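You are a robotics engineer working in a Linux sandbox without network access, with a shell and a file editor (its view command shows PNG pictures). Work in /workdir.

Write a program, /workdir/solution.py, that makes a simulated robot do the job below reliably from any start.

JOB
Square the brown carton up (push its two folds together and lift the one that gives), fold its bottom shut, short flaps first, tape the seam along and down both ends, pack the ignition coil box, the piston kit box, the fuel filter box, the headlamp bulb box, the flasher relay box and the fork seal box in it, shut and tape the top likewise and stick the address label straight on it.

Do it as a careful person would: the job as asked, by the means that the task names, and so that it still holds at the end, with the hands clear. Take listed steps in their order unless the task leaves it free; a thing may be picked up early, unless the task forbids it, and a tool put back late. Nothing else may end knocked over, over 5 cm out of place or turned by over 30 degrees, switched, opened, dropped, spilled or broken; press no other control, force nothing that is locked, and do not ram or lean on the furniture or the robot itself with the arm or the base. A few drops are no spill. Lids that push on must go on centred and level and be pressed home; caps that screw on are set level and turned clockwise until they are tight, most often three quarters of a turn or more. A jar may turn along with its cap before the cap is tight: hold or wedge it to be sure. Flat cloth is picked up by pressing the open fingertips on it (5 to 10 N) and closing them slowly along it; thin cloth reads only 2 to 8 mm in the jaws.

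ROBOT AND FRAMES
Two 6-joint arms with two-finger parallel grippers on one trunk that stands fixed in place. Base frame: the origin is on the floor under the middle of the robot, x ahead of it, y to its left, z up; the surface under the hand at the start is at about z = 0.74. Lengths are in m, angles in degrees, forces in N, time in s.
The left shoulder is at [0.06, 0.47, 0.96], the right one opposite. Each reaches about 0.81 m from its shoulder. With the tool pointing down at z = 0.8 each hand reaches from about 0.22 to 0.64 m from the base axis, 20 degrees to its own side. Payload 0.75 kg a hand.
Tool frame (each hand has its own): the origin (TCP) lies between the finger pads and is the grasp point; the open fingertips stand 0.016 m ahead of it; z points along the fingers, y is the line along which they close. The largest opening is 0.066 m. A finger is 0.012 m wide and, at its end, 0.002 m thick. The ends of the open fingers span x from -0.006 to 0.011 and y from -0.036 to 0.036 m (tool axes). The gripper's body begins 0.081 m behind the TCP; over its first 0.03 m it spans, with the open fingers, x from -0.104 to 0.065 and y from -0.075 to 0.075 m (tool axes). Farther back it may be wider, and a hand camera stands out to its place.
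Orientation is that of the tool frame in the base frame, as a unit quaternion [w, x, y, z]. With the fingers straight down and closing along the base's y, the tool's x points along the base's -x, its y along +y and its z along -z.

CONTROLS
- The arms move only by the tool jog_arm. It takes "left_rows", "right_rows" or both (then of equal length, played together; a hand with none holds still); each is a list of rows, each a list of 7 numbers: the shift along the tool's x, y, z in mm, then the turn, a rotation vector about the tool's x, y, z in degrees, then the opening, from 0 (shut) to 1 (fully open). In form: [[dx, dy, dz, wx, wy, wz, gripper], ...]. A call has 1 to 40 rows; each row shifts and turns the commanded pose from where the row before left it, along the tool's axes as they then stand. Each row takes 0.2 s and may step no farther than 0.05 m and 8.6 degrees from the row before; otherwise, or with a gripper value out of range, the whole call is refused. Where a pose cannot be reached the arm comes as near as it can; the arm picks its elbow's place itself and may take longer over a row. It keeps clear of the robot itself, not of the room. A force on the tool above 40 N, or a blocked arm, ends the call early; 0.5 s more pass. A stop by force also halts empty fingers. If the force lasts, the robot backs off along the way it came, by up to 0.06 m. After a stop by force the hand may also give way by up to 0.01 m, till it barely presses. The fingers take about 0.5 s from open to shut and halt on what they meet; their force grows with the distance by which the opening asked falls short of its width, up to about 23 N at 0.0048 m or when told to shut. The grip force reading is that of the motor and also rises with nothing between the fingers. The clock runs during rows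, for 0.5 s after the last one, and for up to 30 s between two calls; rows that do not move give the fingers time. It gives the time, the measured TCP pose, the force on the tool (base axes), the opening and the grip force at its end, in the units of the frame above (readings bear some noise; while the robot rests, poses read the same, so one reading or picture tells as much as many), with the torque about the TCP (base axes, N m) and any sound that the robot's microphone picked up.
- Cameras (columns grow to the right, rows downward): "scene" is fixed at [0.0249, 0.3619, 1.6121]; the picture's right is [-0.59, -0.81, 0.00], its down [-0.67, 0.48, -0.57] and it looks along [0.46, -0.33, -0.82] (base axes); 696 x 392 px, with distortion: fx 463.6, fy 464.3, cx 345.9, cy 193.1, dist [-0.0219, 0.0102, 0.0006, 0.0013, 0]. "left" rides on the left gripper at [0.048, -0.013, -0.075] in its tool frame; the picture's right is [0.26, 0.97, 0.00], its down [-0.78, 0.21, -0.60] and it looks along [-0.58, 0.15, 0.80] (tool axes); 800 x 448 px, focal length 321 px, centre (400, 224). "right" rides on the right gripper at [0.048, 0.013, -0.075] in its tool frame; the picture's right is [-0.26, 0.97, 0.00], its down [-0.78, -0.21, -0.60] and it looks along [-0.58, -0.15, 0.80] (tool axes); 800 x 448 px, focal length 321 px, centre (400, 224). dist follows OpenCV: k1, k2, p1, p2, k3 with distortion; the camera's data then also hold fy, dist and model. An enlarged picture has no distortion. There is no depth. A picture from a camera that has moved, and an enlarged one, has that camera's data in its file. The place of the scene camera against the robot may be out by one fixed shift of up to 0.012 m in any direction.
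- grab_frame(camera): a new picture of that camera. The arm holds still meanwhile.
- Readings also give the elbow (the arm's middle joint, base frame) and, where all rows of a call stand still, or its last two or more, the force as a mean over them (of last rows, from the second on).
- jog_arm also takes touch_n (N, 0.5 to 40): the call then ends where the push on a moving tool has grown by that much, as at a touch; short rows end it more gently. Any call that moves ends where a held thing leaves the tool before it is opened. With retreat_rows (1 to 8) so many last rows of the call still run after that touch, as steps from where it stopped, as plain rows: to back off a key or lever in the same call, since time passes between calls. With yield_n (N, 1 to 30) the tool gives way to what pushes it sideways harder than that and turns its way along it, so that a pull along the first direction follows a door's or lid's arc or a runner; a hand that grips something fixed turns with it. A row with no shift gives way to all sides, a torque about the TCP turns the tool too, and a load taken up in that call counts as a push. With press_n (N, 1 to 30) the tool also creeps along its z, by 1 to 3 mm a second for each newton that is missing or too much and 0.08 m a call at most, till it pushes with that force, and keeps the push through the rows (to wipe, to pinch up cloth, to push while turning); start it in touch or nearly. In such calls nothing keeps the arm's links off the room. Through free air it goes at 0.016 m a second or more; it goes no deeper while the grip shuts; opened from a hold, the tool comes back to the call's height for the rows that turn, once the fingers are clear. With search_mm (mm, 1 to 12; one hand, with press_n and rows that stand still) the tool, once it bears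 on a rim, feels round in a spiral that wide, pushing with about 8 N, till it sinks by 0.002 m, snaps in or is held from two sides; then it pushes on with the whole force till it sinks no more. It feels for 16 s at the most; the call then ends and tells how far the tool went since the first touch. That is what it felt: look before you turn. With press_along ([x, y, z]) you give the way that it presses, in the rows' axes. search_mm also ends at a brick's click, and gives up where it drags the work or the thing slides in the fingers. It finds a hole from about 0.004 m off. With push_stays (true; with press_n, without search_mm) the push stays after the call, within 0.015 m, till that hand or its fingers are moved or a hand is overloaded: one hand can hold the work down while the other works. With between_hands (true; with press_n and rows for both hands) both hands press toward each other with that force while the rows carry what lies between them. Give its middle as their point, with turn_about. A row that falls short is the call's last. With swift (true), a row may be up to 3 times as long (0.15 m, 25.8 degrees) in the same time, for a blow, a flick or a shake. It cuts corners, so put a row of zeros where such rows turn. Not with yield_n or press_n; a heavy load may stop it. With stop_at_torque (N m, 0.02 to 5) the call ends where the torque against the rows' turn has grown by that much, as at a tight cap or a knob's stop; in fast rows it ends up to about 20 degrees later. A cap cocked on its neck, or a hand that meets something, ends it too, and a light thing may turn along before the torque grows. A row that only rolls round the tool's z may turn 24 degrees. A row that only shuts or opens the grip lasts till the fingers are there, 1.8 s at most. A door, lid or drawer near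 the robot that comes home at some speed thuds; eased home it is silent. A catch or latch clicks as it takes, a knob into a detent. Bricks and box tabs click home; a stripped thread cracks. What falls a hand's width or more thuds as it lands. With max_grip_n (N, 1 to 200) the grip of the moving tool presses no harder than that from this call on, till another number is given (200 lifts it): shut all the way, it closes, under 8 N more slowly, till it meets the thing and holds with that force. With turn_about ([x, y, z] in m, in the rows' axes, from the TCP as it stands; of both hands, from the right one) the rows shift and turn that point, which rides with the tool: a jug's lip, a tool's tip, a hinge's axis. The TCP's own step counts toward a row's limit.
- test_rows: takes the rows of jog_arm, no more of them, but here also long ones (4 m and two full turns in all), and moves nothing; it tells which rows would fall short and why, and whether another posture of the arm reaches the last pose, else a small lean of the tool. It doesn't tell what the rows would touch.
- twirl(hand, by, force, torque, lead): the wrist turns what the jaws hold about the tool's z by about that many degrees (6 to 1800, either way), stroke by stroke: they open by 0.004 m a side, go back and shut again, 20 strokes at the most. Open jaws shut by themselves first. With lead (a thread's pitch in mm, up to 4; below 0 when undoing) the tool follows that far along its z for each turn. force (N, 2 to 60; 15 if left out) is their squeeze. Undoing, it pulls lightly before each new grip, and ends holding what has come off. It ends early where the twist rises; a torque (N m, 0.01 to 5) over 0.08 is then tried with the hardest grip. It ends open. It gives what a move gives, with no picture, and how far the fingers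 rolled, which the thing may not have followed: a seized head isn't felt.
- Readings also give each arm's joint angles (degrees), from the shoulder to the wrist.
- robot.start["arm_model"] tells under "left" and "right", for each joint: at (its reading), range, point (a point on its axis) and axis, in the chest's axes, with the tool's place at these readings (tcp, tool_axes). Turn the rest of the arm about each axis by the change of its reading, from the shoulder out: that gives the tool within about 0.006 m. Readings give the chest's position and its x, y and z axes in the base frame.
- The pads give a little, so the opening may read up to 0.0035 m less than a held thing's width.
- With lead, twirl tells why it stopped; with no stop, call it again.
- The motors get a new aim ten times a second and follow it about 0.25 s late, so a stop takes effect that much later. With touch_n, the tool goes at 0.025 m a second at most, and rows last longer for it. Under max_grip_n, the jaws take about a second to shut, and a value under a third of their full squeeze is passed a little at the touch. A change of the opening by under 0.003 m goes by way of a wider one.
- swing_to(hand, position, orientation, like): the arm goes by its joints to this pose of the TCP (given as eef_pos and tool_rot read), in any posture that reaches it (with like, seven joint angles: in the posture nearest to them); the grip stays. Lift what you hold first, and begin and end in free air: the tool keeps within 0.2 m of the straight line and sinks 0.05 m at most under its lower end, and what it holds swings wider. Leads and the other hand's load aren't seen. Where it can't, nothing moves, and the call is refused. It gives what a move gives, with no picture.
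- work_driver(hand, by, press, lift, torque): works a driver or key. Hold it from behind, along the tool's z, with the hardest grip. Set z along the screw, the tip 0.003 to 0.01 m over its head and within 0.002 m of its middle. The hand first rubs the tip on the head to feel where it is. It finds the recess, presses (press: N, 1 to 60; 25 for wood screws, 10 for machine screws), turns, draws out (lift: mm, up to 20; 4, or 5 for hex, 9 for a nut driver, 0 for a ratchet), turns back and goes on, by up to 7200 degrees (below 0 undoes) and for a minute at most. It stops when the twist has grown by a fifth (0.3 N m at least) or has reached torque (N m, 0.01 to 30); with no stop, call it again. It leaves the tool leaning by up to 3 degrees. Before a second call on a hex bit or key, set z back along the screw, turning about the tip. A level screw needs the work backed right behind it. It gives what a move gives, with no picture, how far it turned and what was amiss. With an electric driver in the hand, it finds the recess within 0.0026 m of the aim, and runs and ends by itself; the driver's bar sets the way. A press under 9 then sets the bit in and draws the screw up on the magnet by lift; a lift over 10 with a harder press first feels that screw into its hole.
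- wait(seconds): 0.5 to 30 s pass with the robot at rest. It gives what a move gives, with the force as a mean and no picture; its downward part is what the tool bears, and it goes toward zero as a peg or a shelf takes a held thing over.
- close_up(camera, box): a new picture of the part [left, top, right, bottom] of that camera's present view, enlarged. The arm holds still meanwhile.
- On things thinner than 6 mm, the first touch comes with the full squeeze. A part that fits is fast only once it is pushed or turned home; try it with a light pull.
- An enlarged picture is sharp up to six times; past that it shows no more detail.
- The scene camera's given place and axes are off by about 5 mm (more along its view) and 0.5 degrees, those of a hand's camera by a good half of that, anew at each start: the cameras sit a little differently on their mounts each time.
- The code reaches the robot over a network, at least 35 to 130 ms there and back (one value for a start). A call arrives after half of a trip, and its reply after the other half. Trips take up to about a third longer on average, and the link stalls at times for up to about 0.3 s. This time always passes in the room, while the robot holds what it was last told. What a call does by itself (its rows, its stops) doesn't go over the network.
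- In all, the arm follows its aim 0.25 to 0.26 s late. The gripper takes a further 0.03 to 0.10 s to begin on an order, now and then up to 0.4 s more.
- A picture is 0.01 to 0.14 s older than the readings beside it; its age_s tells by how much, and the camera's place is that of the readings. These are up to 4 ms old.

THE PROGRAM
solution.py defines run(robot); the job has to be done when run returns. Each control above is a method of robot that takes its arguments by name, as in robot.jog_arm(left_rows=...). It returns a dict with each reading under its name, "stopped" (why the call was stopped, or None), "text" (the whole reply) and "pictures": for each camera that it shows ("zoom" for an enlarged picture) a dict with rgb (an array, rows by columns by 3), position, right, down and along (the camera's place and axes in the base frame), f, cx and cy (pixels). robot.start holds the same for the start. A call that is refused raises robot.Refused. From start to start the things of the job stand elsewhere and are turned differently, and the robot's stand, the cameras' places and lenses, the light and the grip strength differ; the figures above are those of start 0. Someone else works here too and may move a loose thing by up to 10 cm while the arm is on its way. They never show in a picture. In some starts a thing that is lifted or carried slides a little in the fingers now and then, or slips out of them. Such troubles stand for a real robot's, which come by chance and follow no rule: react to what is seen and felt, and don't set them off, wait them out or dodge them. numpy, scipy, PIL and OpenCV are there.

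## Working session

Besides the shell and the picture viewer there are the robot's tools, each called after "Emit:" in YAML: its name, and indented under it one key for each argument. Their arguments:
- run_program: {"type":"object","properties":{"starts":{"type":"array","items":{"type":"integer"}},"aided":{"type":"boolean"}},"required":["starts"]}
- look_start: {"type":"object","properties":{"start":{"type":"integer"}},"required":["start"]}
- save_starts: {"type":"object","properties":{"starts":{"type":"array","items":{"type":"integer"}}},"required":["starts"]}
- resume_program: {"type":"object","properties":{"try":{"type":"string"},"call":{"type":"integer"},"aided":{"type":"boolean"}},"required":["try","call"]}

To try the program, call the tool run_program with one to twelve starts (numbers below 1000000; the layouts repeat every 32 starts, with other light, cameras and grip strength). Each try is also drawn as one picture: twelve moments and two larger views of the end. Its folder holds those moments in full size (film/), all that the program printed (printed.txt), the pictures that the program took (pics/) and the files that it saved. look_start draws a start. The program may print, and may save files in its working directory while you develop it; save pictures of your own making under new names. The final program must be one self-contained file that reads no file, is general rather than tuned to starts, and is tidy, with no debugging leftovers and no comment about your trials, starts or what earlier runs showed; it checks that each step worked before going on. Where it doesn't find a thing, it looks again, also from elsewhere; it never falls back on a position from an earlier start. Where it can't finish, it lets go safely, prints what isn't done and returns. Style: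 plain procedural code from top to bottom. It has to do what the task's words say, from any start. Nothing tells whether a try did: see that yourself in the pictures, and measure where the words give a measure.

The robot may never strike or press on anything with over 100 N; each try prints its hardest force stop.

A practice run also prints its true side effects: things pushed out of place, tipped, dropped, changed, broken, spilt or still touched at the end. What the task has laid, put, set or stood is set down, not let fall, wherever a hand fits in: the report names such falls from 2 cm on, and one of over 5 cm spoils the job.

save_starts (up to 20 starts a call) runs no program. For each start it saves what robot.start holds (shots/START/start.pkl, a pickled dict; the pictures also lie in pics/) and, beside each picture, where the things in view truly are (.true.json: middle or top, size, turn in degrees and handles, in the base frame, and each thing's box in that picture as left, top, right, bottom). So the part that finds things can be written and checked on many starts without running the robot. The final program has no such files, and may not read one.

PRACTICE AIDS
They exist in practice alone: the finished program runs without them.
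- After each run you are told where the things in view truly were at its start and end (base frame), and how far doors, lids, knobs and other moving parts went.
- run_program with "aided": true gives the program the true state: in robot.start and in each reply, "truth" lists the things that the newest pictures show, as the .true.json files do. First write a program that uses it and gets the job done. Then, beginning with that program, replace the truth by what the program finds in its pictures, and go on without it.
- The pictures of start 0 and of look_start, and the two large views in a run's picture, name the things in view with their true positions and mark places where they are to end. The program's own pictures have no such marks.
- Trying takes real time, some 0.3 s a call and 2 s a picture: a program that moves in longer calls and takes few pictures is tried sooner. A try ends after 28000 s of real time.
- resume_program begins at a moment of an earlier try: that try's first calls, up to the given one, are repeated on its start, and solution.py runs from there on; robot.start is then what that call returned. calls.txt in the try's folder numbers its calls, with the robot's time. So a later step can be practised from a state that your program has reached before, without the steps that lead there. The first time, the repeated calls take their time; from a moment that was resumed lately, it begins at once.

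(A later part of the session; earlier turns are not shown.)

```bash
cd /workdir && cat src/tape.py src/job.py src/shut.py
```

```text
WALL_PRESS, TAPE_LEG = 5.7, 0.038
IN_JAWS, DROOP, SLANT = np.array([0.044, 0, 0.009]), 46, 45.5
TAPE = np.vstack([band(line, 0.048) for line in (ring([0.131, 0.025], 0.054), ring(ROLLER[:2], ROLLER_RADIUS), [(0.17, 0.025), ROLLER[:2]])])

def gun_in_jaws(slant, along, across, pry):
    """The roller's place and the gun's axes in the tool frame: the gun hangs slanted between the jaws, tipped sideways by pry."""
    forward = np.array([sind(slant), 0, cosd(slant)])
    level = np.column_stack([forward, -EY, np.cross(forward, -EY)])
    G = level @ turned(EZ, pry)
    return level @ [along, 0, across] + G @ (ROLLER - EX * 0.033), G

def carry_gun(pry):
    roller, G = S['gun'] = gun_in_jaws(*S['hanging'], pry)
    S['pry'], S['contact']['right'], S['weight']['right'] = pry, roller, (4.5, roller + G @ [-0.11, 0.045, 0])
    S['load']['right'] = np.array([(*(roller + G @ [a, b, 0]), r) for a, b, r in
                                   ((0, 0.005, 0.03), (-0.105, 0.062, 0.06), (-0.05, 0.02, 0.03), (-0.24, 0.04, 0.02), (-0.28, 0.04, 0.02))])

def see_gun_in_jaws():
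    """The left hand, which holds the flaps down, sees between its fingers how the gun hangs."""
    S['tag'] = 'jaws' #dev
    view, (p, R) = prepare(take_picture('left')), pose('right')
    if MOCK(): return #dev

    def shape(x):
        roller, G = gun_in_jaws(*x, S['pry'])
        return ((TAPE - ROLLER) @ G.T + roller) @ R.T + p

    x, agrees = max((fit([view], 'tape', shape, S['hanging'] + [by, 0, 0], [1, 0.003, 0.003], np.array([12, 0.007, 0.004])) for by in (0, -9, 9)), key=lambda found: found[1])
    gun_in_hand(); note('jaws', round(agrees, 2), x, S['inhand']) #dev
    if agrees > 0.58:
        S['hanging'] = x
        carry_gun(S['pry'])

def about_the_nose(lying, droop, in_jaws, lift=0.0):
    """The right hand, pointing down, as it raises the handle of the gun whose nose stays on the table."""
    foot, G = lying
    return foot + G @ ([-0.007, 0, GUN_MIDDLE] + NOSE + turned(EY, droop) @ (in_jaws - NOSE)) + EZ * lift, tool(-EZ, G[:, 0])

def take_gun():
    """Held lightly, the gun sags till its handle rests against the palm; then the jaws hold it fast."""
    for attempt in range(4):
        lying = see_gun()
        S.setdefault('gun home', (lying, S['where']['tape gun']))
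        at = lambda droop, lift=0.0: about_the_nose(lying, droop, IN_JAWS, lift)
        swing(right=[(*at(0, 0.1), 1), at(0), at(DROOP, 0.06)])
        move(right=at(0, 0.05), speed=0.1)
        if not has_moved('tape gun', 'right', *lying, 0.003 * attempt) and move(right=(*at(0), 0.65), speed=0.025, touch_n=15):
            rep('at handle') #dev
            grip(right=0, rows=7, max_grip_n=9)
            rep('light grip') #dev
            if abs(S['reply']['right_grip_width'] - THINGS['tape gun'][2]) < 0.004:
                S['held']['right'], S['hanging'] = 'tape gun', np.array([SLANT, 0.0, 0.0])
                move(right=[at(droop) for droop in np.linspace(0, DROOP, 7)], speed=0.08)
                gun_in_hand(); rep('drooped ' + S['inhand']) #dev
                grip(right=0, rows=4, max_grip_n=200)
                move(right=at(DROOP, 0.06), speed=0.08)
                carry_gun(0)
                return
            grip(right=0.65, rows=4, max_grip_n=200)
        move(right=at(0, 0.1), speed=0.1)
    raise Trouble('the tape gun cannot be picked up')

def put_gun_back():
    (roller, held), (lying, place) = gun_in_jaws(*S['hanging'], 0), S['gun home']
    slant = np.degrees(np.arctan2(held[2, 0], held[0, 0]))
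    at = lambda droop, lift=0.0: about_the_nose(lying, droop, ROLLER - held.T @ roller, lift)
    swing(right=[at(slant, 0.06), at(0)], speed=0.7)
    move(right=at(slant, 0.004), speed=0.08)
    carry_nothing('right')
    move(right=[at(droop) for droop in np.linspace(slant, 8, 6)], speed=0.06)
    move(right=at(0, -0.004), speed=0.02, touch_n=6)
    grip(right=0.65, rows=4)
    move(right=at(0, 0.1), speed=0.1)
    S['where']['tape gun'] = place
    rep('gun back', pic=True); show('gun') #dev

def with_gun(work):
    for _ in range(3):
        try:
            if not S['held']['right']:
                take_gun()
            return work()
        except Slipped:
            S['where']['tape gun'] = np.append(pose('right')[0][:2], 0)
            note('SLIPPED gun', pose('right')[0]); snap(); show('gun') #dev
            come_away('right', 1.0)
            grip(right=1, max_grip_n=200)
    raise Trouble('the tape gun keeps slipping out of the fingers')

def gun_at(u, z, tilt, n=0.0):
    """The right hand's pose for this place of the roller; the gun banks toward the shoulder as far as the arm needs it."""
    rim, U, N = carton_frame()
    f, w = -EZ * cosd(tilt) - U * sind(tilt), -U * cosd(tilt) + EZ * sind(tilt)
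    for bank in range(30):
        R = turned(U, -bank) @ np.column_stack([f, w, np.cross(f, w)]) @ S['gun'][1].T
        goal = rim + U * u + N * n + EZ * (z + BOARD) - R @ S['gun'][0], R
        if ease('right', [goal]) > 0.018:
            break
    return goal

def roller_place():
    (rim, B), (p, R) = S['carton'], pose('right')
    return (p + R @ S['gun'][0] - rim - EZ * BOARD) @ B

def roll(*stages, along=0.0, down=0.0, speed=0.03):
    move(right=[gun_at(*stage) for stage in stages], speed=speed, push={'right': carton_frame()[1] * along - EZ * down})
    rim, B = S['carton']; snap(at=rim + B @ [stages[-1][0] * 0.5, 0, 0.06], half=0.17); r, G = gun_in_hand(False); q, R = pose('right'); c = truth().get('brown carton'); I = lambda v: (np.array(v) * 1e3).round().astype(int) #dev
    note(' ', I(stages[-1][:2]), stages[-1][2], I(stages[-1][3:]), 'true', I((q + R @ r - rim - EZ * BOARD) @ B), 'rigid', I(roller_place()), 'felt', (felt('right') @ B).round(1), S['inhand'], c and (c['centre'][:2], c['yaw'])) #dev

def press_on_wall(u, z, tilt, n):
    """The gun tips between the jaws as the wall pushes back: it has tipped so far that the roller lies at u."""
    roll((u, z, tilt, n), along=-np.sign(u) * WALL_PRESS, speed=0.007)
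    rate = pose('right')[1] @ S['gun'][1] @ [0.033, 0.2, 0] @ carton_frame()[1]
    carry_gun(np.clip(S['pry'] + np.degrees((u - roller_place()[0]) / rate), -11, 11))

def tape_far_end():
    end, r = HL + BOARD, ROLLER_RADIUS
    x = end + r
    for n in (0, 0, 0.01, -0.01):
        roll((-x - 0.018, 0.04, -10, 0.005), speed=0.06)
        see_gun_in_jaws()
        roll((-x - 0.018, 0.01, -20, n), (-x - 0.016, -0.03, -25, n), speed=0.08)
        roll((-x - 0.006, -0.029, -25, n))
        heard('rip')
        press_on_wall(-x, -0.028, -25, n)
        roll((-x, -TAPE_LEG, -22, n), along=WALL_PRESS, speed=0.015)
        roll((-x, 0.0, -22, n), along=WALL_PRESS)
        roll((-x, 0.0, -22, n), speed=0.003)
        carry_gun(1)
        if MOCK(): S['sounds'] = 'rip' #dev
        if heard('rip'):
            roll((-x - 0.005, r + 0.008, -18, n), (-end + 0.012, r + 0.008, 0, 0))
            return
    raise Trouble('the tape does not take on the end wall')

def tape_along(start, stop, tilts):
    r = ROLLER_RADIUS
    for attempt, n in enumerate((0, 0, 0.012, -0.012, 0.024, -0.024)):
        if attempt:
            back = max(start - 0.025, 0.008 - HL)
            roll((stop, r + 0.007, tilts[1]))
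            if stop < 0:
                see_gun_in_jaws()
            roll((back, r + 0.007, tilts[0], n))
            roll((back, r, tilts[0], n), down=8, speed=0.006)
        heard('rip')
        roll((stop, r, tilts[1], n), along=1, down=7)
        if MOCK(): S['sounds'] = 'rip' #dev
        if heard('rip'):
            return
    raise Trouble('the tape does not take on the seam')

def tape_seam():
    end, r = HL + BOARD, ROLLER_RADIUS
    swing(right=[gun_at(-0.1, 0.04, 0), gun_at(-end - 0.035, -0.04, -25), gun_at(0, 0, 0), gun_at(end, 0, 55)], speed=0.7)
    tape_far_end()
    roll((-end + 0.012, r + 0.004, 0))
    roll((-end + 0.012, r, 0), down=7, speed=0.004)
    carry_gun(-1)
    tape_along(-end + 0.012, -0.055, (0, 0))
    tape_along(-0.055, -0.005, (0, 3))
    across, aside = holding(70, 50, 0.6, -0.02), holding(10, 32, 0, -0.05)
    move(left=[shifted(across, EZ * 0.02), shifted(aside, EZ * 0.02), shifted(aside, EZ * 0.004)], speed=0.1)
    move(left=aside, speed=0.04, push={'left': -EZ * 15})
    tape_along(-0.005, 0.05, (3, 12))
    tape_along(0.05, end - 0.009, (12, 25))
    tape_near_end()

def tape_near_end():
    end, r = HL + BOARD, ROLLER_RADIUS
    x = end + r
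    roll((end - 0.009, r + 0.007, 25), speed=0.008)
    roll((x + 0.004, r + 0.005, 50), speed=0.06)
    for n in (0, 0.012, -0.012, 0.024, -0.024):
        roll((x + 0.005, -0.018, 58, n))
        heard('rip')
        press_on_wall(x, -0.02, 58, n)
        roll((x, -0.02, 53, n), along=-WALL_PRESS, speed=0.015)
        roll((x, -TAPE_LEG, 53, n), along=-WALL_PRESS)
        if MOCK(): S['sounds'] = 'rip' #dev
        if heard('rip'):
            break
        roll((x + 0.01, -TAPE_LEG, 55, n), speed=0.008)
    else:
        raise Trouble('the tape does not take on the end wall')
    for tilt in (46, 40, 34, 28):
        roll((x, -TAPE_LEG, tilt, n), along=-WALL_PRESS * 0.8)
        cut = heard('snap')
        if cut:
            break
    roll((x + 0.015, -TAPE_LEG, tilt, n))
    move(right=[gun_at(x + 0.02, -0.02, min(tilt, 35)), gun_at(x + 0.015, 0.04, 25, 0.05), gun_at(0.08, 0.05, 15, 0.13)], speed=0.08)
    if MOCK(): return #dev
    if not (cut or heard('snap')):
        raise Trouble('the tape is not cut')

def tape_shut():
    with_gun(tape_seam)
    try:
        with_gun(put_gun_back)
    except Trouble as trouble:
        if S['held']['right']:
            raise
        print('The tape gun is not back in its place: %s.' % trouble)
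    move(left=shifted(aimed('left'), EZ * 0.05), speed=0.1)
    if min(see_carton()[1::2]) < 80:
        raise Trouble('the tape does not hold the flaps shut')

def look_round():
    for hand in HANDS:
        resync(hand)
    take_stock(calibrate())

def open_carton():
    lying = square_up()
    for _ in range(3):
        try:
            stand_up(*lying)
            return see_carton()
        except Trouble:
            note('STAND UP') #dev
            come_away('right', 1.0)
            lying = see_tube(*lying[:2])
    raise Trouble('the carton does not stand up')

def shut_top():
    slide_carton(TAPING_PLACE)
    fold_shut()

def let_go(hand):
    """Sets down what the hand holds, and takes it out of the way."""
    if S['held'][hand] == 'tape gun':
        put_gun_back()
    elif S['held'][hand]:
        swing(left=S['way back'], speed=0.7)
        move(left=S['way back'], speed=0.025, touch_n=15)
        carry_nothing(hand)
        grip(left=1)
    come_away(hand, 1.0)
    park(hand)

def run(robot):
    robot = Counting(robot) #dev
    begin(robot)
    steps = [('find the things', look_round), ('square the carton up', open_carton), ('fold its bottom shut', fold_shut), ('tape its bottom', tape_shut),
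             ('turn it over', turn_over), *[('pack the ' + name, pack, name) for name in BOXES],
             ('shut its top', shut_top), ('tape its top', tape_shut), ('stick the label on straight', stick_label)]
    steps[0] = ('find the things', start_up) #dev
    while steps:
        try:
            steps[0][1](*steps[0][2:])
        except (Trouble, robot.Refused) as trouble:
            print('Stopped: %s.' % trouble)
            note('TROUBLE', trouble, where_raised(trouble)) #dev
            break
        checkpoint(steps[0][0].replace(' ', '_')) #dev
        steps.pop(0)
    for hand in HANDS[::-1]:
        try:
            let_go(hand)
        except (Trouble, robot.Refused) as trouble:
            print('The %s hand is not clear: %s.' % (hand, trouble))
    print('Not done: %s.' % ', '.join(step[0] for step in steps) if steps else 'The carton is packed, taped and labelled.')

def fold_short_flap(hand):
    """One hand's fingertips fold the flap on its end well past level, while the other hand holds the other end."""
    rim, U, N = carton_frame()
    lever, other, s = 0.045, HANDS[hand == 'left'], 1 if hand == 'left' else -1

    def pad(angle, shift=0.0):
        lean = 20 - 7 * np.clip((angle - 30) / 60, 0, 1)
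        R = turned(N, 12 * (s > 0)) @ tool(-EZ * cosd(lean) + N * s * sind(lean), -N * s)
        return tip(rim + U * (shift + s * (HL - 0.0015 - lever * sind(angle) + 0.0055 * cosd(angle))) + N * s * 0.02
                   + EZ * (lever * cosd(angle) + BOARD * sind(angle) - 0.003), R)

    if hand == 'left':
        clamp = rim - U * (HL + BOARD / 2) + turned(EZ, -S['shear']) @ N * 0.028 + EZ * 0.006, tool(-EZ, N)
        away, around, holding = (*shifted(clamp, EZ * 0.095), 0.7), (*clamp, 0.7), (*clamp, 0)
    else:
        away, around, holding = brace(other, 0.025, -0.011), brace(other, 0.002), brace(other)
    swing(**{other: [away, holding]})
    swing(**{hand: [pad(-20, s * 0.018), pad(125)]})
    mock_free('near', 'far') #dev
    move(**{hand: pad(-20), other: around}, speed=0.08)
    move(**{other: [holding] * 4})
    rep('holding', pic=rim) #dev
    shift = 0.0
    for angle in (0, 25, 50, 75, 100, 125):
        force = (0.15 + 0.0006 * angle) / lever * (0.6 if angle < 10 else 1)
        move(**{hand: [pad(angle - 12, shift), pad(angle, shift)], other: holding}, speed=0.05,
             push={hand: -(U * s * cosd(angle) + EZ * sind(angle)) * force, other: U * s * max(0, cosd(angle)) * force * 0.8})
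        shift = (pose(other)[0] - aimed(other)[0]) @ U
        rep('fold %d' % angle) #dev
    take_reply(S['robot'].wait(seconds=3))
    rep('folded', pic=rim) #dev
    move(**{hand: [pad(100, shift), shifted(pad(65, shift), EZ * 0.005), shifted(pad(30, shift + s * 0.02), EZ * 0.01)], other: holding}, speed=0.1)
    move(**{other: [around] * 3 + [away]}, speed=0.1)
    keep_clear_of_carton(near=70, far=70 * (s < 0))
    rep('released') #dev

def fold_short_flaps():
    for hand, flap in zip(HANDS, (0, 2)):
        for _ in range(3):
            fold_short_flap(hand)
            if see_carton()[flap] > 45:
                break
        else:
            raise Trouble('a short flap does not stay folded')

def on_long_flap(hand, angle, over, pitch, lift=0.0, shift=0.0):
    rim, U, N = carton_frame()
    inward, along, skew = (N, 0.05, 20) if hand == 'left' else (-N, -0.035, -22)
    R = tool((inward * cosd(skew) - U * sind(skew)) * cosd(pitch) - EZ * sind(pitch), -EZ)
    p = rim + EZ * lift + U * along + inward * (shift - HW) + turned(np.cross(EZ, inward), angle) @ (EZ * (FLAP + min(over, 0)) - inward * BOARD)
    return p - R @ [0.0085 + 0.194 * max(over, 0), 0, 0.016 - max(over, 0)], R, 0

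def holding(skew, pitch, opening, across):
    rim, U, N = carton_frame()
    R = tool((N * cosd(skew) - U * sind(skew)) * cosd(pitch) - EZ * sind(pitch), -EZ)
    return rim + EZ * BOARD + U * 0.062 + N * across - R @ [0.0085, opening * MAX_OPENING / 2, 0.016], R, opening

def press_long_flap(hand, steps):
    inward = carton_frame()[2] * (1 if hand == 'left' else -1)
    for angle, over, pitch, force in steps:
        move(**{hand: on_long_flap(hand, angle, over, pitch)}, speed=0.06, push={hand: -EZ * force + inward * 2 * (angle < 70)})
        rep('%s %d' % (hand, angle)) #dev

def fold_long_flaps():
    """The right hand holds the short flaps down till the left long flap lies on them; in the end the left hand holds both long ones."""
    rim, U, N = carton_frame()
    flap = on_long_flap
    wedge = tip(rim + N * 0.028, tool(-N * cosd(72) - EZ * sind(72), -EZ), 1)
    across = holding(70, 50, 0.6, -0.02)
    by_the_edge = [(angle, 0.018, pitch, force) for angle, pitch, force in ((0, 0, 7), (15, 0, 11), (30, 0, 12), (45, 3, 10), (62, 14, 8))]
    swing(right=shifted(wedge, EZ * 0.05), left=[flap('left', 0, 0.03, 0, 0.02), flap('left', 90, -0.012, 30), across])
    mock_free('near', 'far', 'left') #dev
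    move(right=shifted(wedge, EZ * 0.03), left=flap('left', 0, 0.02, 0, 0.002), speed=0.1)
    move(right=shifted(wedge, -EZ * 0.008), speed=0.04, push={'right': -EZ * 6})
    rep('shorts down', pic=True) #dev
    press_long_flap('left', by_the_edge)
    move(left=[flap('left', 45, 0.018, 3, 0.002), flap('left', 25, 0.018, 0, 0.012), flap('left', 10, 0.0, 20, 0.012, -0.012), flap('left', 15, -0.017, 35)], speed=0.1)
    press_long_flap('left', [(angle, -0.017, 35, force) for angle, force in ((35, 3), (55, 5), (75, 7), (90, 13))])
    grip(right=0.4)
    move(right=shifted(wedge[:2], EZ * 0.06 + N * 0.01 - U * 0.01), speed=0.1)
    rep('out', pic=True) #dev
    keep_clear_of_carton(90, 0, 90, 90)
    mock_free('near', 'far', 'left', 'body') #dev
    swing(right=[flap('right', 0, 0.03, 0, 0.02), flap('right', 84, 0.018, 35)])
    mock_free('near', 'far', 'left', 'body', 'right') #dev
    move(right=flap('right', 0, 0.02, 0, 0.002), speed=0.06)
    press_long_flap('right', by_the_edge + [(74, 0.018, 26, 9), (84, 0.018, 36, 14)])
    move(left=[flap('left', 90, -0.017, 35, 0.02), shifted(across, EZ * 0.02), shifted(across, EZ * 0.006)], speed=0.1)
    move(left=across, speed=0.04, push={'left': -EZ * 20})
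    move(right=[shifted(flap('right', 84, 0.018, 36), EZ * 0.02), flap('right', 90, -0.02, 36, 0.08)], speed=0.1)
    keep_clear_of_carton(90, 90, 90, 90)
    mock_free('near', 'far', 'left', 'body', 'right') #dev
    rep('held', pic=rim) #dev

def fold_shut():
    fold_short_flaps()
    for _ in range(2):
        fold_long_flaps()
        if min(see_carton(('right', 'right'))[1::2]) > 75:
            return
        move(left=shifted(aimed('left'), EZ * 0.03), speed=0.05)
        keep_clear_of_carton(70, 25, 70, 25)
        come_away('left', carton_frame()[0][2] + 0.12)
        see_carton()
    raise Trouble('the long flaps do not go down')
```

View /workdir/runs/089_start47/film.png

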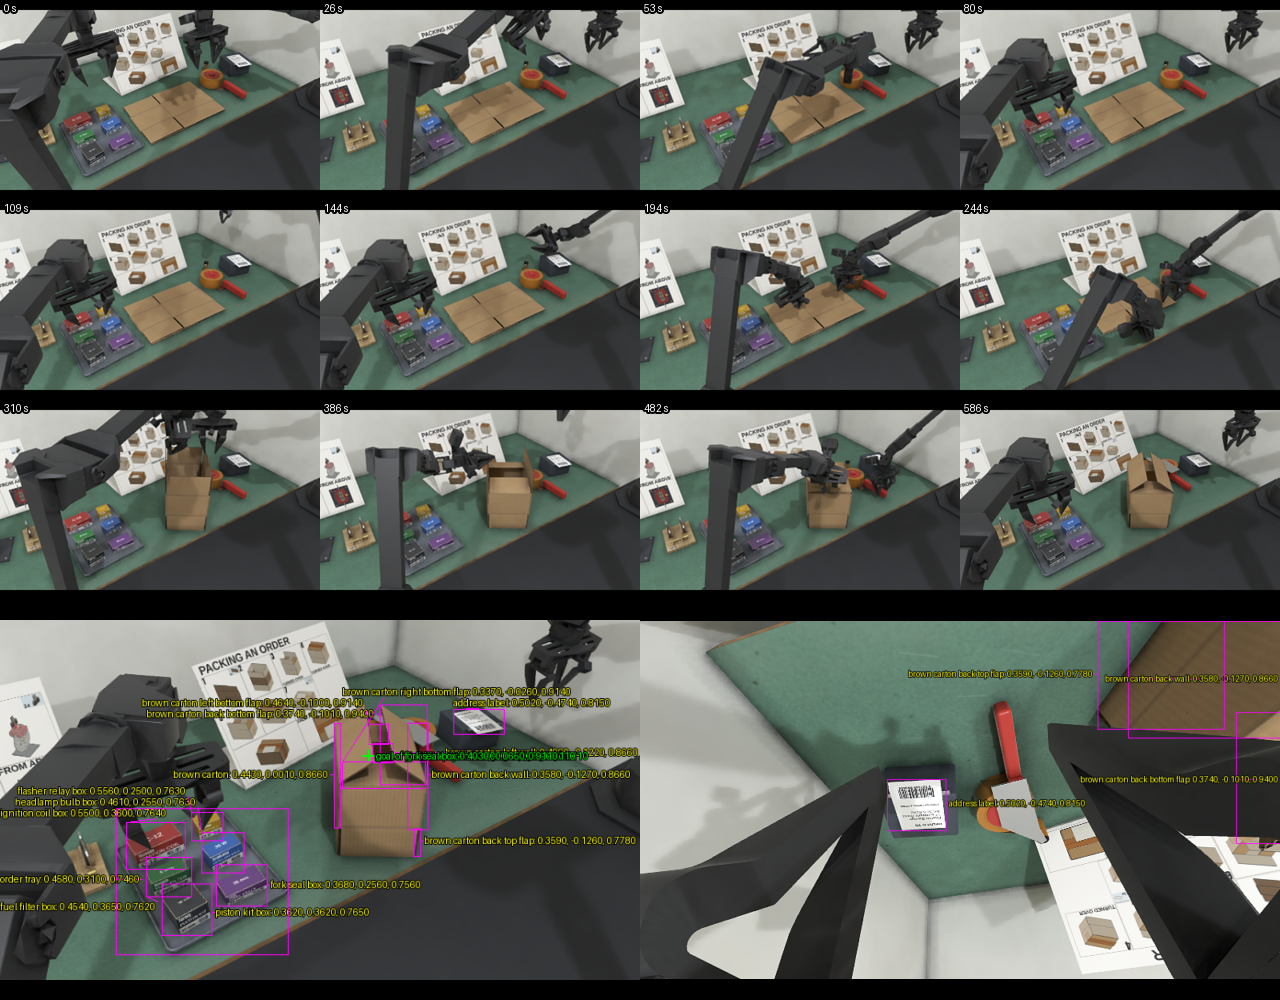

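View /workdir/runs/089_start31/film.png

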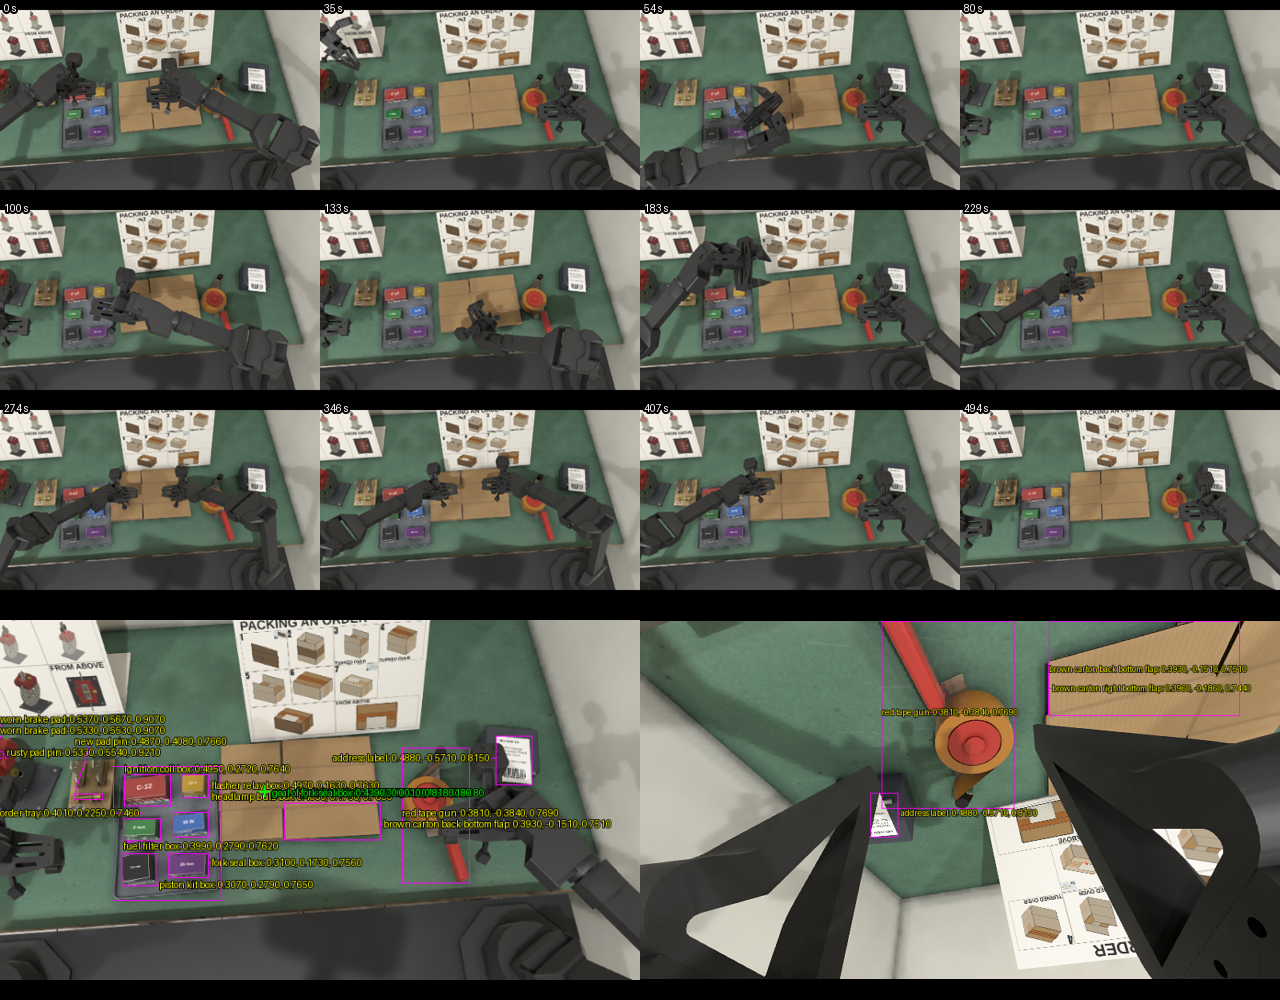

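```bash
cd /workdir && cut -c1-220 runs/089_start47/calls.txt | tail -75; ls runs/089_start47/pics | tail -40
```

```text
227 448.1 s jog_arm
228 449.3 s jog_arm
229 450.4 s wait
230 450.5 s grab_frame
231 453.4 s jog_arm
232 456.8 s jog_arm
233 459.4 s jog_arm
234 460.2 s swing_to
235 461.0 s swing_to
236 462.4 s jog_arm
237 464.4 s jog_arm
238 465.8 s jog_arm
239 468.0 s jog_arm
240 469.1 s wait
241 469.2 s grab_frame
242 476.4 s jog_arm
243 477.6 s jog_arm
244 478.7 s wait
245 478.8 s grab_frame
246 481.7 s jog_arm
247 485.2 s jog_arm
248 488.5 s jog_arm
249 489.9 s jog_arm
250 491.8 s jog_arm
251 496.4 s jog_arm
252 498.4 s jog_arm
253 499.5 s wait
254 499.6 s grab_frame
255 502.0 s jog_arm
256 503.0 s jog_arm
257 504.6 s jog_arm
258 506.2 s jog_arm
259 508.2 s jog_arm
260 509.0 s jog_arm
261 510.9 s jog_arm
262 511.9 s wait
263 512.0 s grab_frame
264 514.5 s jog_arm
265 515.5 s jog_arm
266 517.1 s jog_arm
267 519.3 s jog_arm
268 521.3 s jog_arm
269 522.1 s jog_arm
270 524.0 s jog_arm
271 525.0 s wait
272 525.1 s grab_frame
273 527.4 s jog_arm
274 528.4 s jog_arm
275 530.1 s jog_arm
276 532.1 s jog_arm
277 534.1 s jog_arm
278 534.9 s jog_arm
279 536.7 s jog_arm
280 537.8 s wait
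281 537.9 s grab_frame
282 540.4 s jog_arm
283 541.4 s jog_arm
284 543.0 s jog_arm
285 544.8 s jog_arm
286 546.8 s jog_arm
287 547.5 s jog_arm
288 555.3 s jog_arm
289 556.7 s jog_arm
290 560.5 s jog_arm
291 562.9 s jog_arm
292 563.7 s swing_to
293 564.5 s swing_to
294 566.1 s jog_arm
295 567.7 s jog_arm
296 568.9 s jog_arm
297 570.9 s jog_arm
298 579.6 s jog_arm
299 580.8 s jog_arm
300 582.2 s jog_arm
301 585.5 s jog_arm
118_left.json
118_left.png
121_left.json
121_left.png
163_left.json
163_left.png
166_right.json
166_right.png
179_left.json
179_left.png
182_right.json
182_right.png
199_left.json
199_left.png
203_right.json
203_right.png
220_left.json
220_left.png
223_right.json
223_right.png
257_right.json
257_right.png
260_right.json
260_right.png
263_right.json
263_right.png
267_right.json
267_right.png
279_right.json
279_right.png
283_right.json
283_right.png
293_left.json
293_left.png
303_left.json
303_left.png
312_left.json
312_left.png
322_left.json
322_left.png
```

```bash
cd /workdir && cat src/move.py
```

```text
MAX_OPENING = 0.066
TABLE = 0.74
STIFFNESS = np.array([64.0, 400, 340, 38, 60, 15])
FULL_REACH, FINGERTIP = 0.6, np.array([0.0025, 0, 0.016])
CLUTTER_TOP, SIDE_WALL, BACK_CARD, CARD_TOP = 0.81, -0.55, 0.64, 1.05
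TRUNK, BASE_FRONT, BASE_TOP = 0.04, 0.21, 0.83

class Trouble(Exception):
    pass

class Slipped(Trouble):
    pass

def begin(robot):
    S['robot'], S['sounds'], S['solids'], S['size'] = robot, '', [], dict(THINGS)
    S['offset'], S['table'] = {h: np.zeros(6) for h in HANDS}, TABLE
    S['grip'] = {h: 1.0 for h in HANDS}
    S.update({name: {} for name in ('aim', 'cmd', 'lag', 'q', 'push', 'mount', 'clear', 'gain', 'contact', 'weight', 'load', 'held')})
    take_reply(robot.start)
    for h in HANDS:
        aim_here(h)
        carry_nothing(h)
        (p, R), picture = pose(h), robot.start['pictures'][h]
        S['mount'][h] = R.T @ (picture['position'] - p), R.T @ tool(picture['along'], picture['right'])

def carry_nothing(hand):
    S['contact'][hand], S['weight'][hand], S['load'][hand], S['held'][hand] = FINGERTIP, (0.0, np.zeros(3)), np.zeros((0, 4)), None

def take_reply(reply):
    S['reply'] = reply
    S['sounds'] += ' '.join(re.findall(r'heard:(.*)', reply['text']))
    for h in HANDS:
        listed = read_joints(h, reply)
        solved = ik(h, np.array(reply[h + '_eef_pos']), quat_mat(reply[h + '_tool_rot']), listed)
        S['q'][h] = listed if solved is None or np.abs(solved - listed).max() > 0.004 else solved
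    return reply

def sag_and_friction(hand, q):
    p, R, points, axes = chain(hand, q)
    lever = lambda x: np.einsum('ij,ij->i', np.cross(x - points, -EZ), axes)
    g = 0.5 * (lever(points[2]) * [0, 1, 0, 0, 0, 0] + lever(points[3]) + lever(p))
    sag = g * [0, -1.8, -1.0, -4.5, -3.2, 0] - [0, 0, 0.15, 0, 0, 0]
    weight, middle = S['weight'][hand]
    return np.radians(sag) - weight * lever(p + R @ middle) / STIFFNESS, np.radians([0.15, 0.22 + abs(g[1]), 0.48, 0.27, 0.28, 0.2])

def aim_here(hand):
    S['aim'][hand] = S['q'][hand].copy()
    S['cmd'][hand] = S['q'][hand].copy()
    S['lag'][hand], S['push'][hand] = np.zeros(6), np.zeros(3)

def compliance(hand, q):
    p, R, points, axes = chain(hand, q + S['offset'][hand])
    return np.cross(axes, p + R @ S['contact'][hand] - points) / STIFFNESS[:, None]

def command(hand):
    q = S['aim'][hand]
    return np.clip(q + S['lag'][hand] + compliance(hand, q) @ S['push'][hand] + sag_and_friction(hand, q)[0], JOINT_LOW, JOINT_HIGH)

def resync(hand):
    q = command(hand)
    p, R = fk(hand, q)
    angles = np.insert(np.degrees(q * JOINT_SIGN[hand]) + [0, 0, 90, 0, 0, 0], 2, 0.0)
    try:
        take_reply(S['robot'].swing_to(hand=hand, position=p.tolist(), orientation=Rot.from_matrix(R).as_quat()[[3, 0, 1, 2]].tolist(), like=angles.tolist()))
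    except S['robot'].Refused:
        q = S['q'][hand].copy()
        note('resync refused', hand) #dev
    S['cmd'][hand] = q

def pose(hand):
    return fk(hand, S['q'][hand] + S['offset'][hand])

def aimed(hand):
    return fk(hand, S['aim'][hand] + S['offset'][hand])

def between(a, b, t):
    return a[0] + (b[0] - a[0]) * t, a[1] @ rotvec(logrot(a[1].T @ b[1]) * t)

def joint_path(hand, poses):
    q = S['aim'][hand] + S['offset'][hand]
    path = []
    for p, R in poses:
        q = ik(hand, p, R, q)
        if margin(q) < -0.5:
            note('UNREACHED', np.round(R.T, 2).tolist(), q if q is None else np.degrees(q).round()) #dev
            raise Trouble('the %s hand cannot reach %s' % (hand, np.round(p, 3)))
        path.append(q - S['offset'][hand])
    return path

def rows_between(hand, a, b, parts=1):
    a, b = fk(hand, a), fk(hand, b)
    poses = [between(a, b, i / parts) for i in range(parts + 1)]
    return [[float(v) for v in (*R0.T @ (p1 - p0) * 1000, *np.degrees(logrot(R0.T @ R1)), S['grip'][hand])] for (p0, R0), (p1, R1) in zip(poses, poses[1:])]

def send(rows, **options):
    """Plays the rows; gives None, or the number of the row in which the robot stopped."""
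    total = len(next(iter(rows.values())))
    size = int(np.ceil(total / np.ceil(total / 40)))
    for first in range(0, total, size):
        reply = take_reply(S['robot'].jog_arm(**{h + '_rows': r[first:first + size] for h, r in rows.items()}, **options))
        why = reply['stopped'] or ''.join(re.findall(r'.*out of reach.*', reply['text']))
        if why:
            note('stopped', why[:150]) #dev
            S['stop'] = why
            for h in rows:
                aim_here(h)
            for h in HANDS:
                resync(h)
            row = re.search(r'row (\d+)', why)
            return first + (int(row.group(1)) - 1 if row else 0)

def play(paths, grips=None, push=None, again=True, **options):
    commands, rows, step_of_row = {}, {h: [] for h in paths}, []
    grips = grips or {h: [S['grip'][h]] * len(path) for h, path in paths.items()}
    for h, path in paths.items():
        commands[h] = [S['cmd'][h]]
        first, last = S['push'][h], (push or {}).get(h, np.zeros(3))
        for k, q in enumerate(path):
            friction = sag_and_friction(h, q)[1]
            S['push'][h] = first + (last - first) * min(1, (k + 1) / min(len(path), 6))
            S['lag'][h] = np.clip(S['lag'][h] + (q - S['aim'][h]) * 3, -friction, friction)
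            S['aim'][h] = q
            commands[h].append(command(h))
        S['cmd'][h] = commands[h][-1]
    for k in range(len(next(iter(paths.values())))):
        steps = [(fk(h, c[k]), fk(h, c[k + 1])) for h, c in commands.items()]
        parts = 1 + int(max(max(np.linalg.norm(b[0] - a[0]) / 0.048, np.degrees(np.linalg.norm(logrot(a[1].T @ b[1]))) / 8.4) for a, b in steps))
        step_of_row += [k] * parts
        for h in paths:
            S['grip'][h] = grips[h][k]
            rows[h] += rows_between(h, commands[h][k], commands[h][k + 1], parts)
    row = send(rows, **options)
    for h, name in S['held'].items():
        if name and S['reply'][h + '_grip_width'] < S['size'][name][2] - 0.008:
            raise Slipped('the %s has slipped out of the fingers' % name)
    if row is None or 'as was asked' in S['stop']:
        return row is None
    if 'left the' in S['stop']:
        raise Slipped('a thing has slipped out of the fingers')
    if not again:
        if 'out of reach' in S['stop'] and all(np.abs(S['q'][h] - path[-1]).max() < 0.1 for h, path in paths.items()):
            return True
        raise Trouble(S['stop'])
    k = step_of_row[min(row, len(step_of_row) - 1)]
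    lead_in = {h: list(np.linspace(S['aim'][h], path[k], 6)[1:]) for h, path in paths.items()}
    rest = {h: lead_in[h] + [q for a, b in zip(path[k:], path[k + 1:]) for q in ((a + b) / 2, b)] for h, path in paths.items()}
    return play(rest, {h: [g[k]] * 5 + list(np.repeat(g[k + 1:], 2)) for h, g in grips.items()}, push, again=False, **options)

def ease(hand, goals):
    """How well the arm reaches all the goals: in metres short of its full stretch."""
    return FULL_REACH - max(np.linalg.norm(goal[0] - goal[1][:, 2] * WRIST_TO_TCP - SHOULDER[hand]) for goal in goals)

def within_reach(hand, goal):
    """The goal, leant toward the shoulder about the hand's point of contact as far as the arm needs it."""
    pivot = goal[0] + goal[1] @ S['contact'][hand]
    for lean in range(15):
        turn = turned(unit(np.cross(SHOULDER[hand] - pivot, goal[1][:, 2])), lean)
        leant = (pivot + turn @ (goal[0] - pivot), turn @ goal[1], *goal[2:])
        if ease(hand, [leant]) > 0.011:
            break
    if lean: note('LEAN', hand, lean, goal[0]) #dev
    return leant

def waypoints_of(left, right):
    return {h: [within_reach(h, goal) for goal in (g if isinstance(g, list) else [g])] for h, g in zip(HANDS, (left, right)) if g is not None}

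def move(left=None, right=None, speed=0.2, **options):
    goals = waypoints_of(left, right)
    poses, grips = {h: [] for h in goals}, {h: [] for h in goals}
    last = {h: aimed(h) for h in goals}
    grip = dict(S['grip'])
    for k in range(max(len(g) for g in goals.values())):
        step = {h: g[min(k, len(g) - 1)] for h, g in goals.items()}
        n = max(max(np.linalg.norm(w[0] - last[h][0]) / (0.2 * speed),
                    np.degrees(np.linalg.norm(logrot(last[h][1].T @ w[1]))) / min(7.5, 60 * speed)) for h, w in step.items())
        n = max(1, int(np.ceil(n - 1e-6)))
        for h, w in step.items():
            grip[h] = w[2] if len(w) > 2 else grip[h]
            poses[h] += [between(last[h], (np.array(w[0], float), w[1]), (i + 1) / n) for i in range(n)]
            grips[h] += [grip[h]] * n
            last[h] = (np.array(w[0], float), w[1])
    return play({h: joint_path(h, poses[h]) for h in goals}, grips, **options)

def postures(hand, goal):
    q = ik(hand, *goal[:2], np.zeros(6))
    return [] if q is None else [(q + np.pi) % (2 * np.pi) - np.pi for q in (q, q * [1, 1, 1, 1, -1, 1] + [0, 0, 0, np.pi, 0, np.pi])]

def room(hand, q, waypoints):
    least = margin(q)
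    for a, b in zip(waypoints, waypoints[1:]):
        for t in np.linspace(0.1, 1, 10):
            if least > -1:
                q = ik(hand, *between(a, b, t), q)
                least = min(least, margin(q))
    return least

def arm_spheres(hand):
    return spheres(hand, S['aim'][hand] + S['offset'][hand], S['grip'][hand] * MAX_OPENING)

def gaps(hand, q, other, opening):
    centres, radii = spheres(hand, q, opening * MAX_OPENING)
    found = [(centres[:, 2] - radii).min() - CLUTTER_TOP, (centres[:, 1] - radii).min() - SIDE_WALL, (centres[:, 0] - radii).min() - TRUNK,
             np.maximum(centres[:, 0] - radii - BASE_FRONT, centres[:, 2] - radii - BASE_TOP).min(),
             np.maximum(BACK_CARD - centres[:, 0] - radii, centres[:, 2] - radii - CARD_TOP).min(),
             (np.linalg.norm(centres[:, None] - other[0], axis=2) - radii[:, None] - other[1]).min() - 0.02,
             2 * (FULL_REACH - np.linalg.norm(chain(hand, q)[2][3] - SHOULDER[hand]))]
    for middle, axes, half in S['solids']:
        beyond = np.abs((centres - middle) @ axes) - half
        found.append((np.linalg.norm(np.maximum(beyond, 0), axis=1) + np.minimum(beyond.max(axis=1), 0) - radii).min())
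    return np.array(found)

def joint_steps(corners, step):
    way = np.append(0, np.cumsum(np.abs(np.diff(corners, axis=0)).max(axis=1) + 1e-9))
    at = np.linspace(0, way[-1], 2 + int(way[-1] / step))[1:]
    return list(np.column_stack([np.interp(at, way, joint) for joint in np.transpose(corners)]))

def route(hand, start, goal):
    """Joint-space corners of a way that keeps clear of the known things: two random trees, then shortcuts."""
    other, opening = arm_spheres(HANDS[hand == 'left']), S['grip'][hand]
    ends = [(q, gaps(hand, q, other, opening) - 0.003) for q in (start, goal)]
    reach = np.array([0.5, 0.5, 0.4, 0.15, 0.2, 0.08])

    def free(a, b):
        steps = joint_steps([a, b], 0.06)
        for q in steps[::-4] + steps:
            need = np.minimum.reduce([np.minimum(0.02, gap + 0.12 * np.linalg.norm((q - end) * reach)) for end, gap in ends])
            if (gaps(hand, q, other, opening) < need).any():
                return False
        return True

    def grow(tree, target, most):
        way = min(tree, key=lambda way: np.linalg.norm((way[-1] - target) * reach))
        q = way[-1] + (target - way[-1]) * min(1, most / (np.linalg.norm((way[-1] - target) * reach) + 1e-9))
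        if free(way[-1], q):
            tree.append(way + [q])
            return tree[-1]

    dice, trees, corners = np.random.default_rng(0), ([[start]], [[goal]]), [start, goal] if free(start, goal) else None
    for k in range(3000):
        if corners:
            break
        sample = start + (goal - start) * dice.random() + dice.normal([0, -0.3, 0, 0, 0, 0], [0.25, 0.4, 0.4, 0.5, 0.5, 0.6]) * min(2, 0.7 + k / 500)
        out = grow(trees[k % 2], np.clip(sample, JOINT_LOW + 0.05, JOINT_HIGH - 0.05), 0.08)
        back = out and grow(trees[1 - k % 2], out[-1], 9)
        corners = back and (out + back[-2::-1])[::1 - 2 * (k % 2)]
    if not corners:
        raise Trouble('no free way for the %s hand' % hand)
    for _ in range(25 * (len(corners) > 2)):
        if len(corners) > 2:
            i, j = sorted(dice.choice(len(corners) - 1, 2, replace=False))
            a, b = (corners[k] + (corners[k + 1] - corners[k]) * dice.random() for k in (i, j))
            corners = corners[:i + 1] + [a, b] + corners[j + 1:] if free(a, b) else corners
    return corners

def swing(left=None, right=None, speed=1.0, spare=10):
    """Takes a hand round all obstacles to its first waypoint, in a posture that has some degrees to spare for the others."""
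    for hand, waypoints in waypoints_of(left, right).items():
        start = S['aim'][hand] + S['offset'][hand]
        options = [q for q in postures(hand, waypoints[0]) if margin(q) > -0.5]
        if not options:
            raise Trouble('the %s hand cannot reach %s' % (hand, np.round(waypoints[0][0], 3)))
        end = max(options, key=lambda q: min(room(hand, q, waypoints), spare) * 5 - np.degrees(np.abs(q - start).max()) * 0.1)
        old = max(options, key=lambda q: min(room(hand, q, waypoints), 10) * 5 - np.degrees(np.abs(q - start).max()) * 0.1) #dev
        if old is not end: note('POSTURE', hand, waypoints[0][0], [round(room(hand, q, waypoints)) for q in (old, end)], np.degrees(end).round()) #dev
        opening = waypoints[0][2] if len(waypoints[0]) > 2 else S['grip'][hand]
        S['grip'][hand] = min(S['grip'][hand], opening)
        t0 = time.process_time() #dev
        path = [q - S['offset'][hand] for q in joint_steps(route(hand, start, end), 0.09 * speed)]
        if time.process_time() - t0 > 1.5 or len(path) > 45: note('SLOW route', hand, len(path), round(time.process_time() - t0, 1)) #dev
        if not play({hand: path}, {hand: [S['grip'][hand]] * (len(path) - 1) + [opening]}):
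            return False
    return True

def grip(left=None, right=None, rows=3, **options):
    goals = {h: g for h, g in zip(HANDS, (left, right)) if g is not None}
    return play({h: [S['aim'][h]] * rows for h in goals}, {h: [g] * rows for h, g in goals.items()}, **options)

def come_away(hand, height):
    """The hand, empty, goes up to the height as straight as it can."""
    carry_nothing(hand)
    grip(**{hand: max(S['grip'][hand], 0.6)})
    p, R = aimed(hand)
    way = [(np.append(p[:2], z), R) for z in np.arange(p[2], height, 0.02)]
    within = list(itertools.takewhile(lambda goal: margin(ik(hand, *goal, S['aim'][hand] + S['offset'][hand])) > 0, way))
    if within:
        move(**{hand: within}, speed=0.1)

def settle(*hands, tolerance=0.0015, tries=3):
    for _ in range(tries):
        off = [h for h in hands if tolerance < np.linalg.norm(pose(h)[0] - aimed(h)[0]) < 0.02]
        if not off:
            return
        rows = {}
        for h in off:
            sag, friction = sag_and_friction(h, S['aim'][h])
            error = S['aim'][h] - S['q'][h]
            held = S['cmd'][h] - S['q'][h] - sag
            push = np.where(held * error > 0, np.maximum(np.abs(held), 0.7 * friction), 0.85 * friction) * np.sign(error)
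            cmd = np.where(np.abs(error) > 0.001, S['aim'][h] + sag + push, S['cmd'][h])
            rows[h] = rows_between(h, S['cmd'][h], cmd)
            S['cmd'][h], S['lag'][h] = cmd, np.clip(cmd - S['aim'][h] - sag, -friction, friction)
        if send(rows) is not None:
            return

def heard(sound):
    """Whether the sound came since the last time of asking."""
    sounds, S['sounds'] = S['sounds'], ''
    return sound in sounds
```

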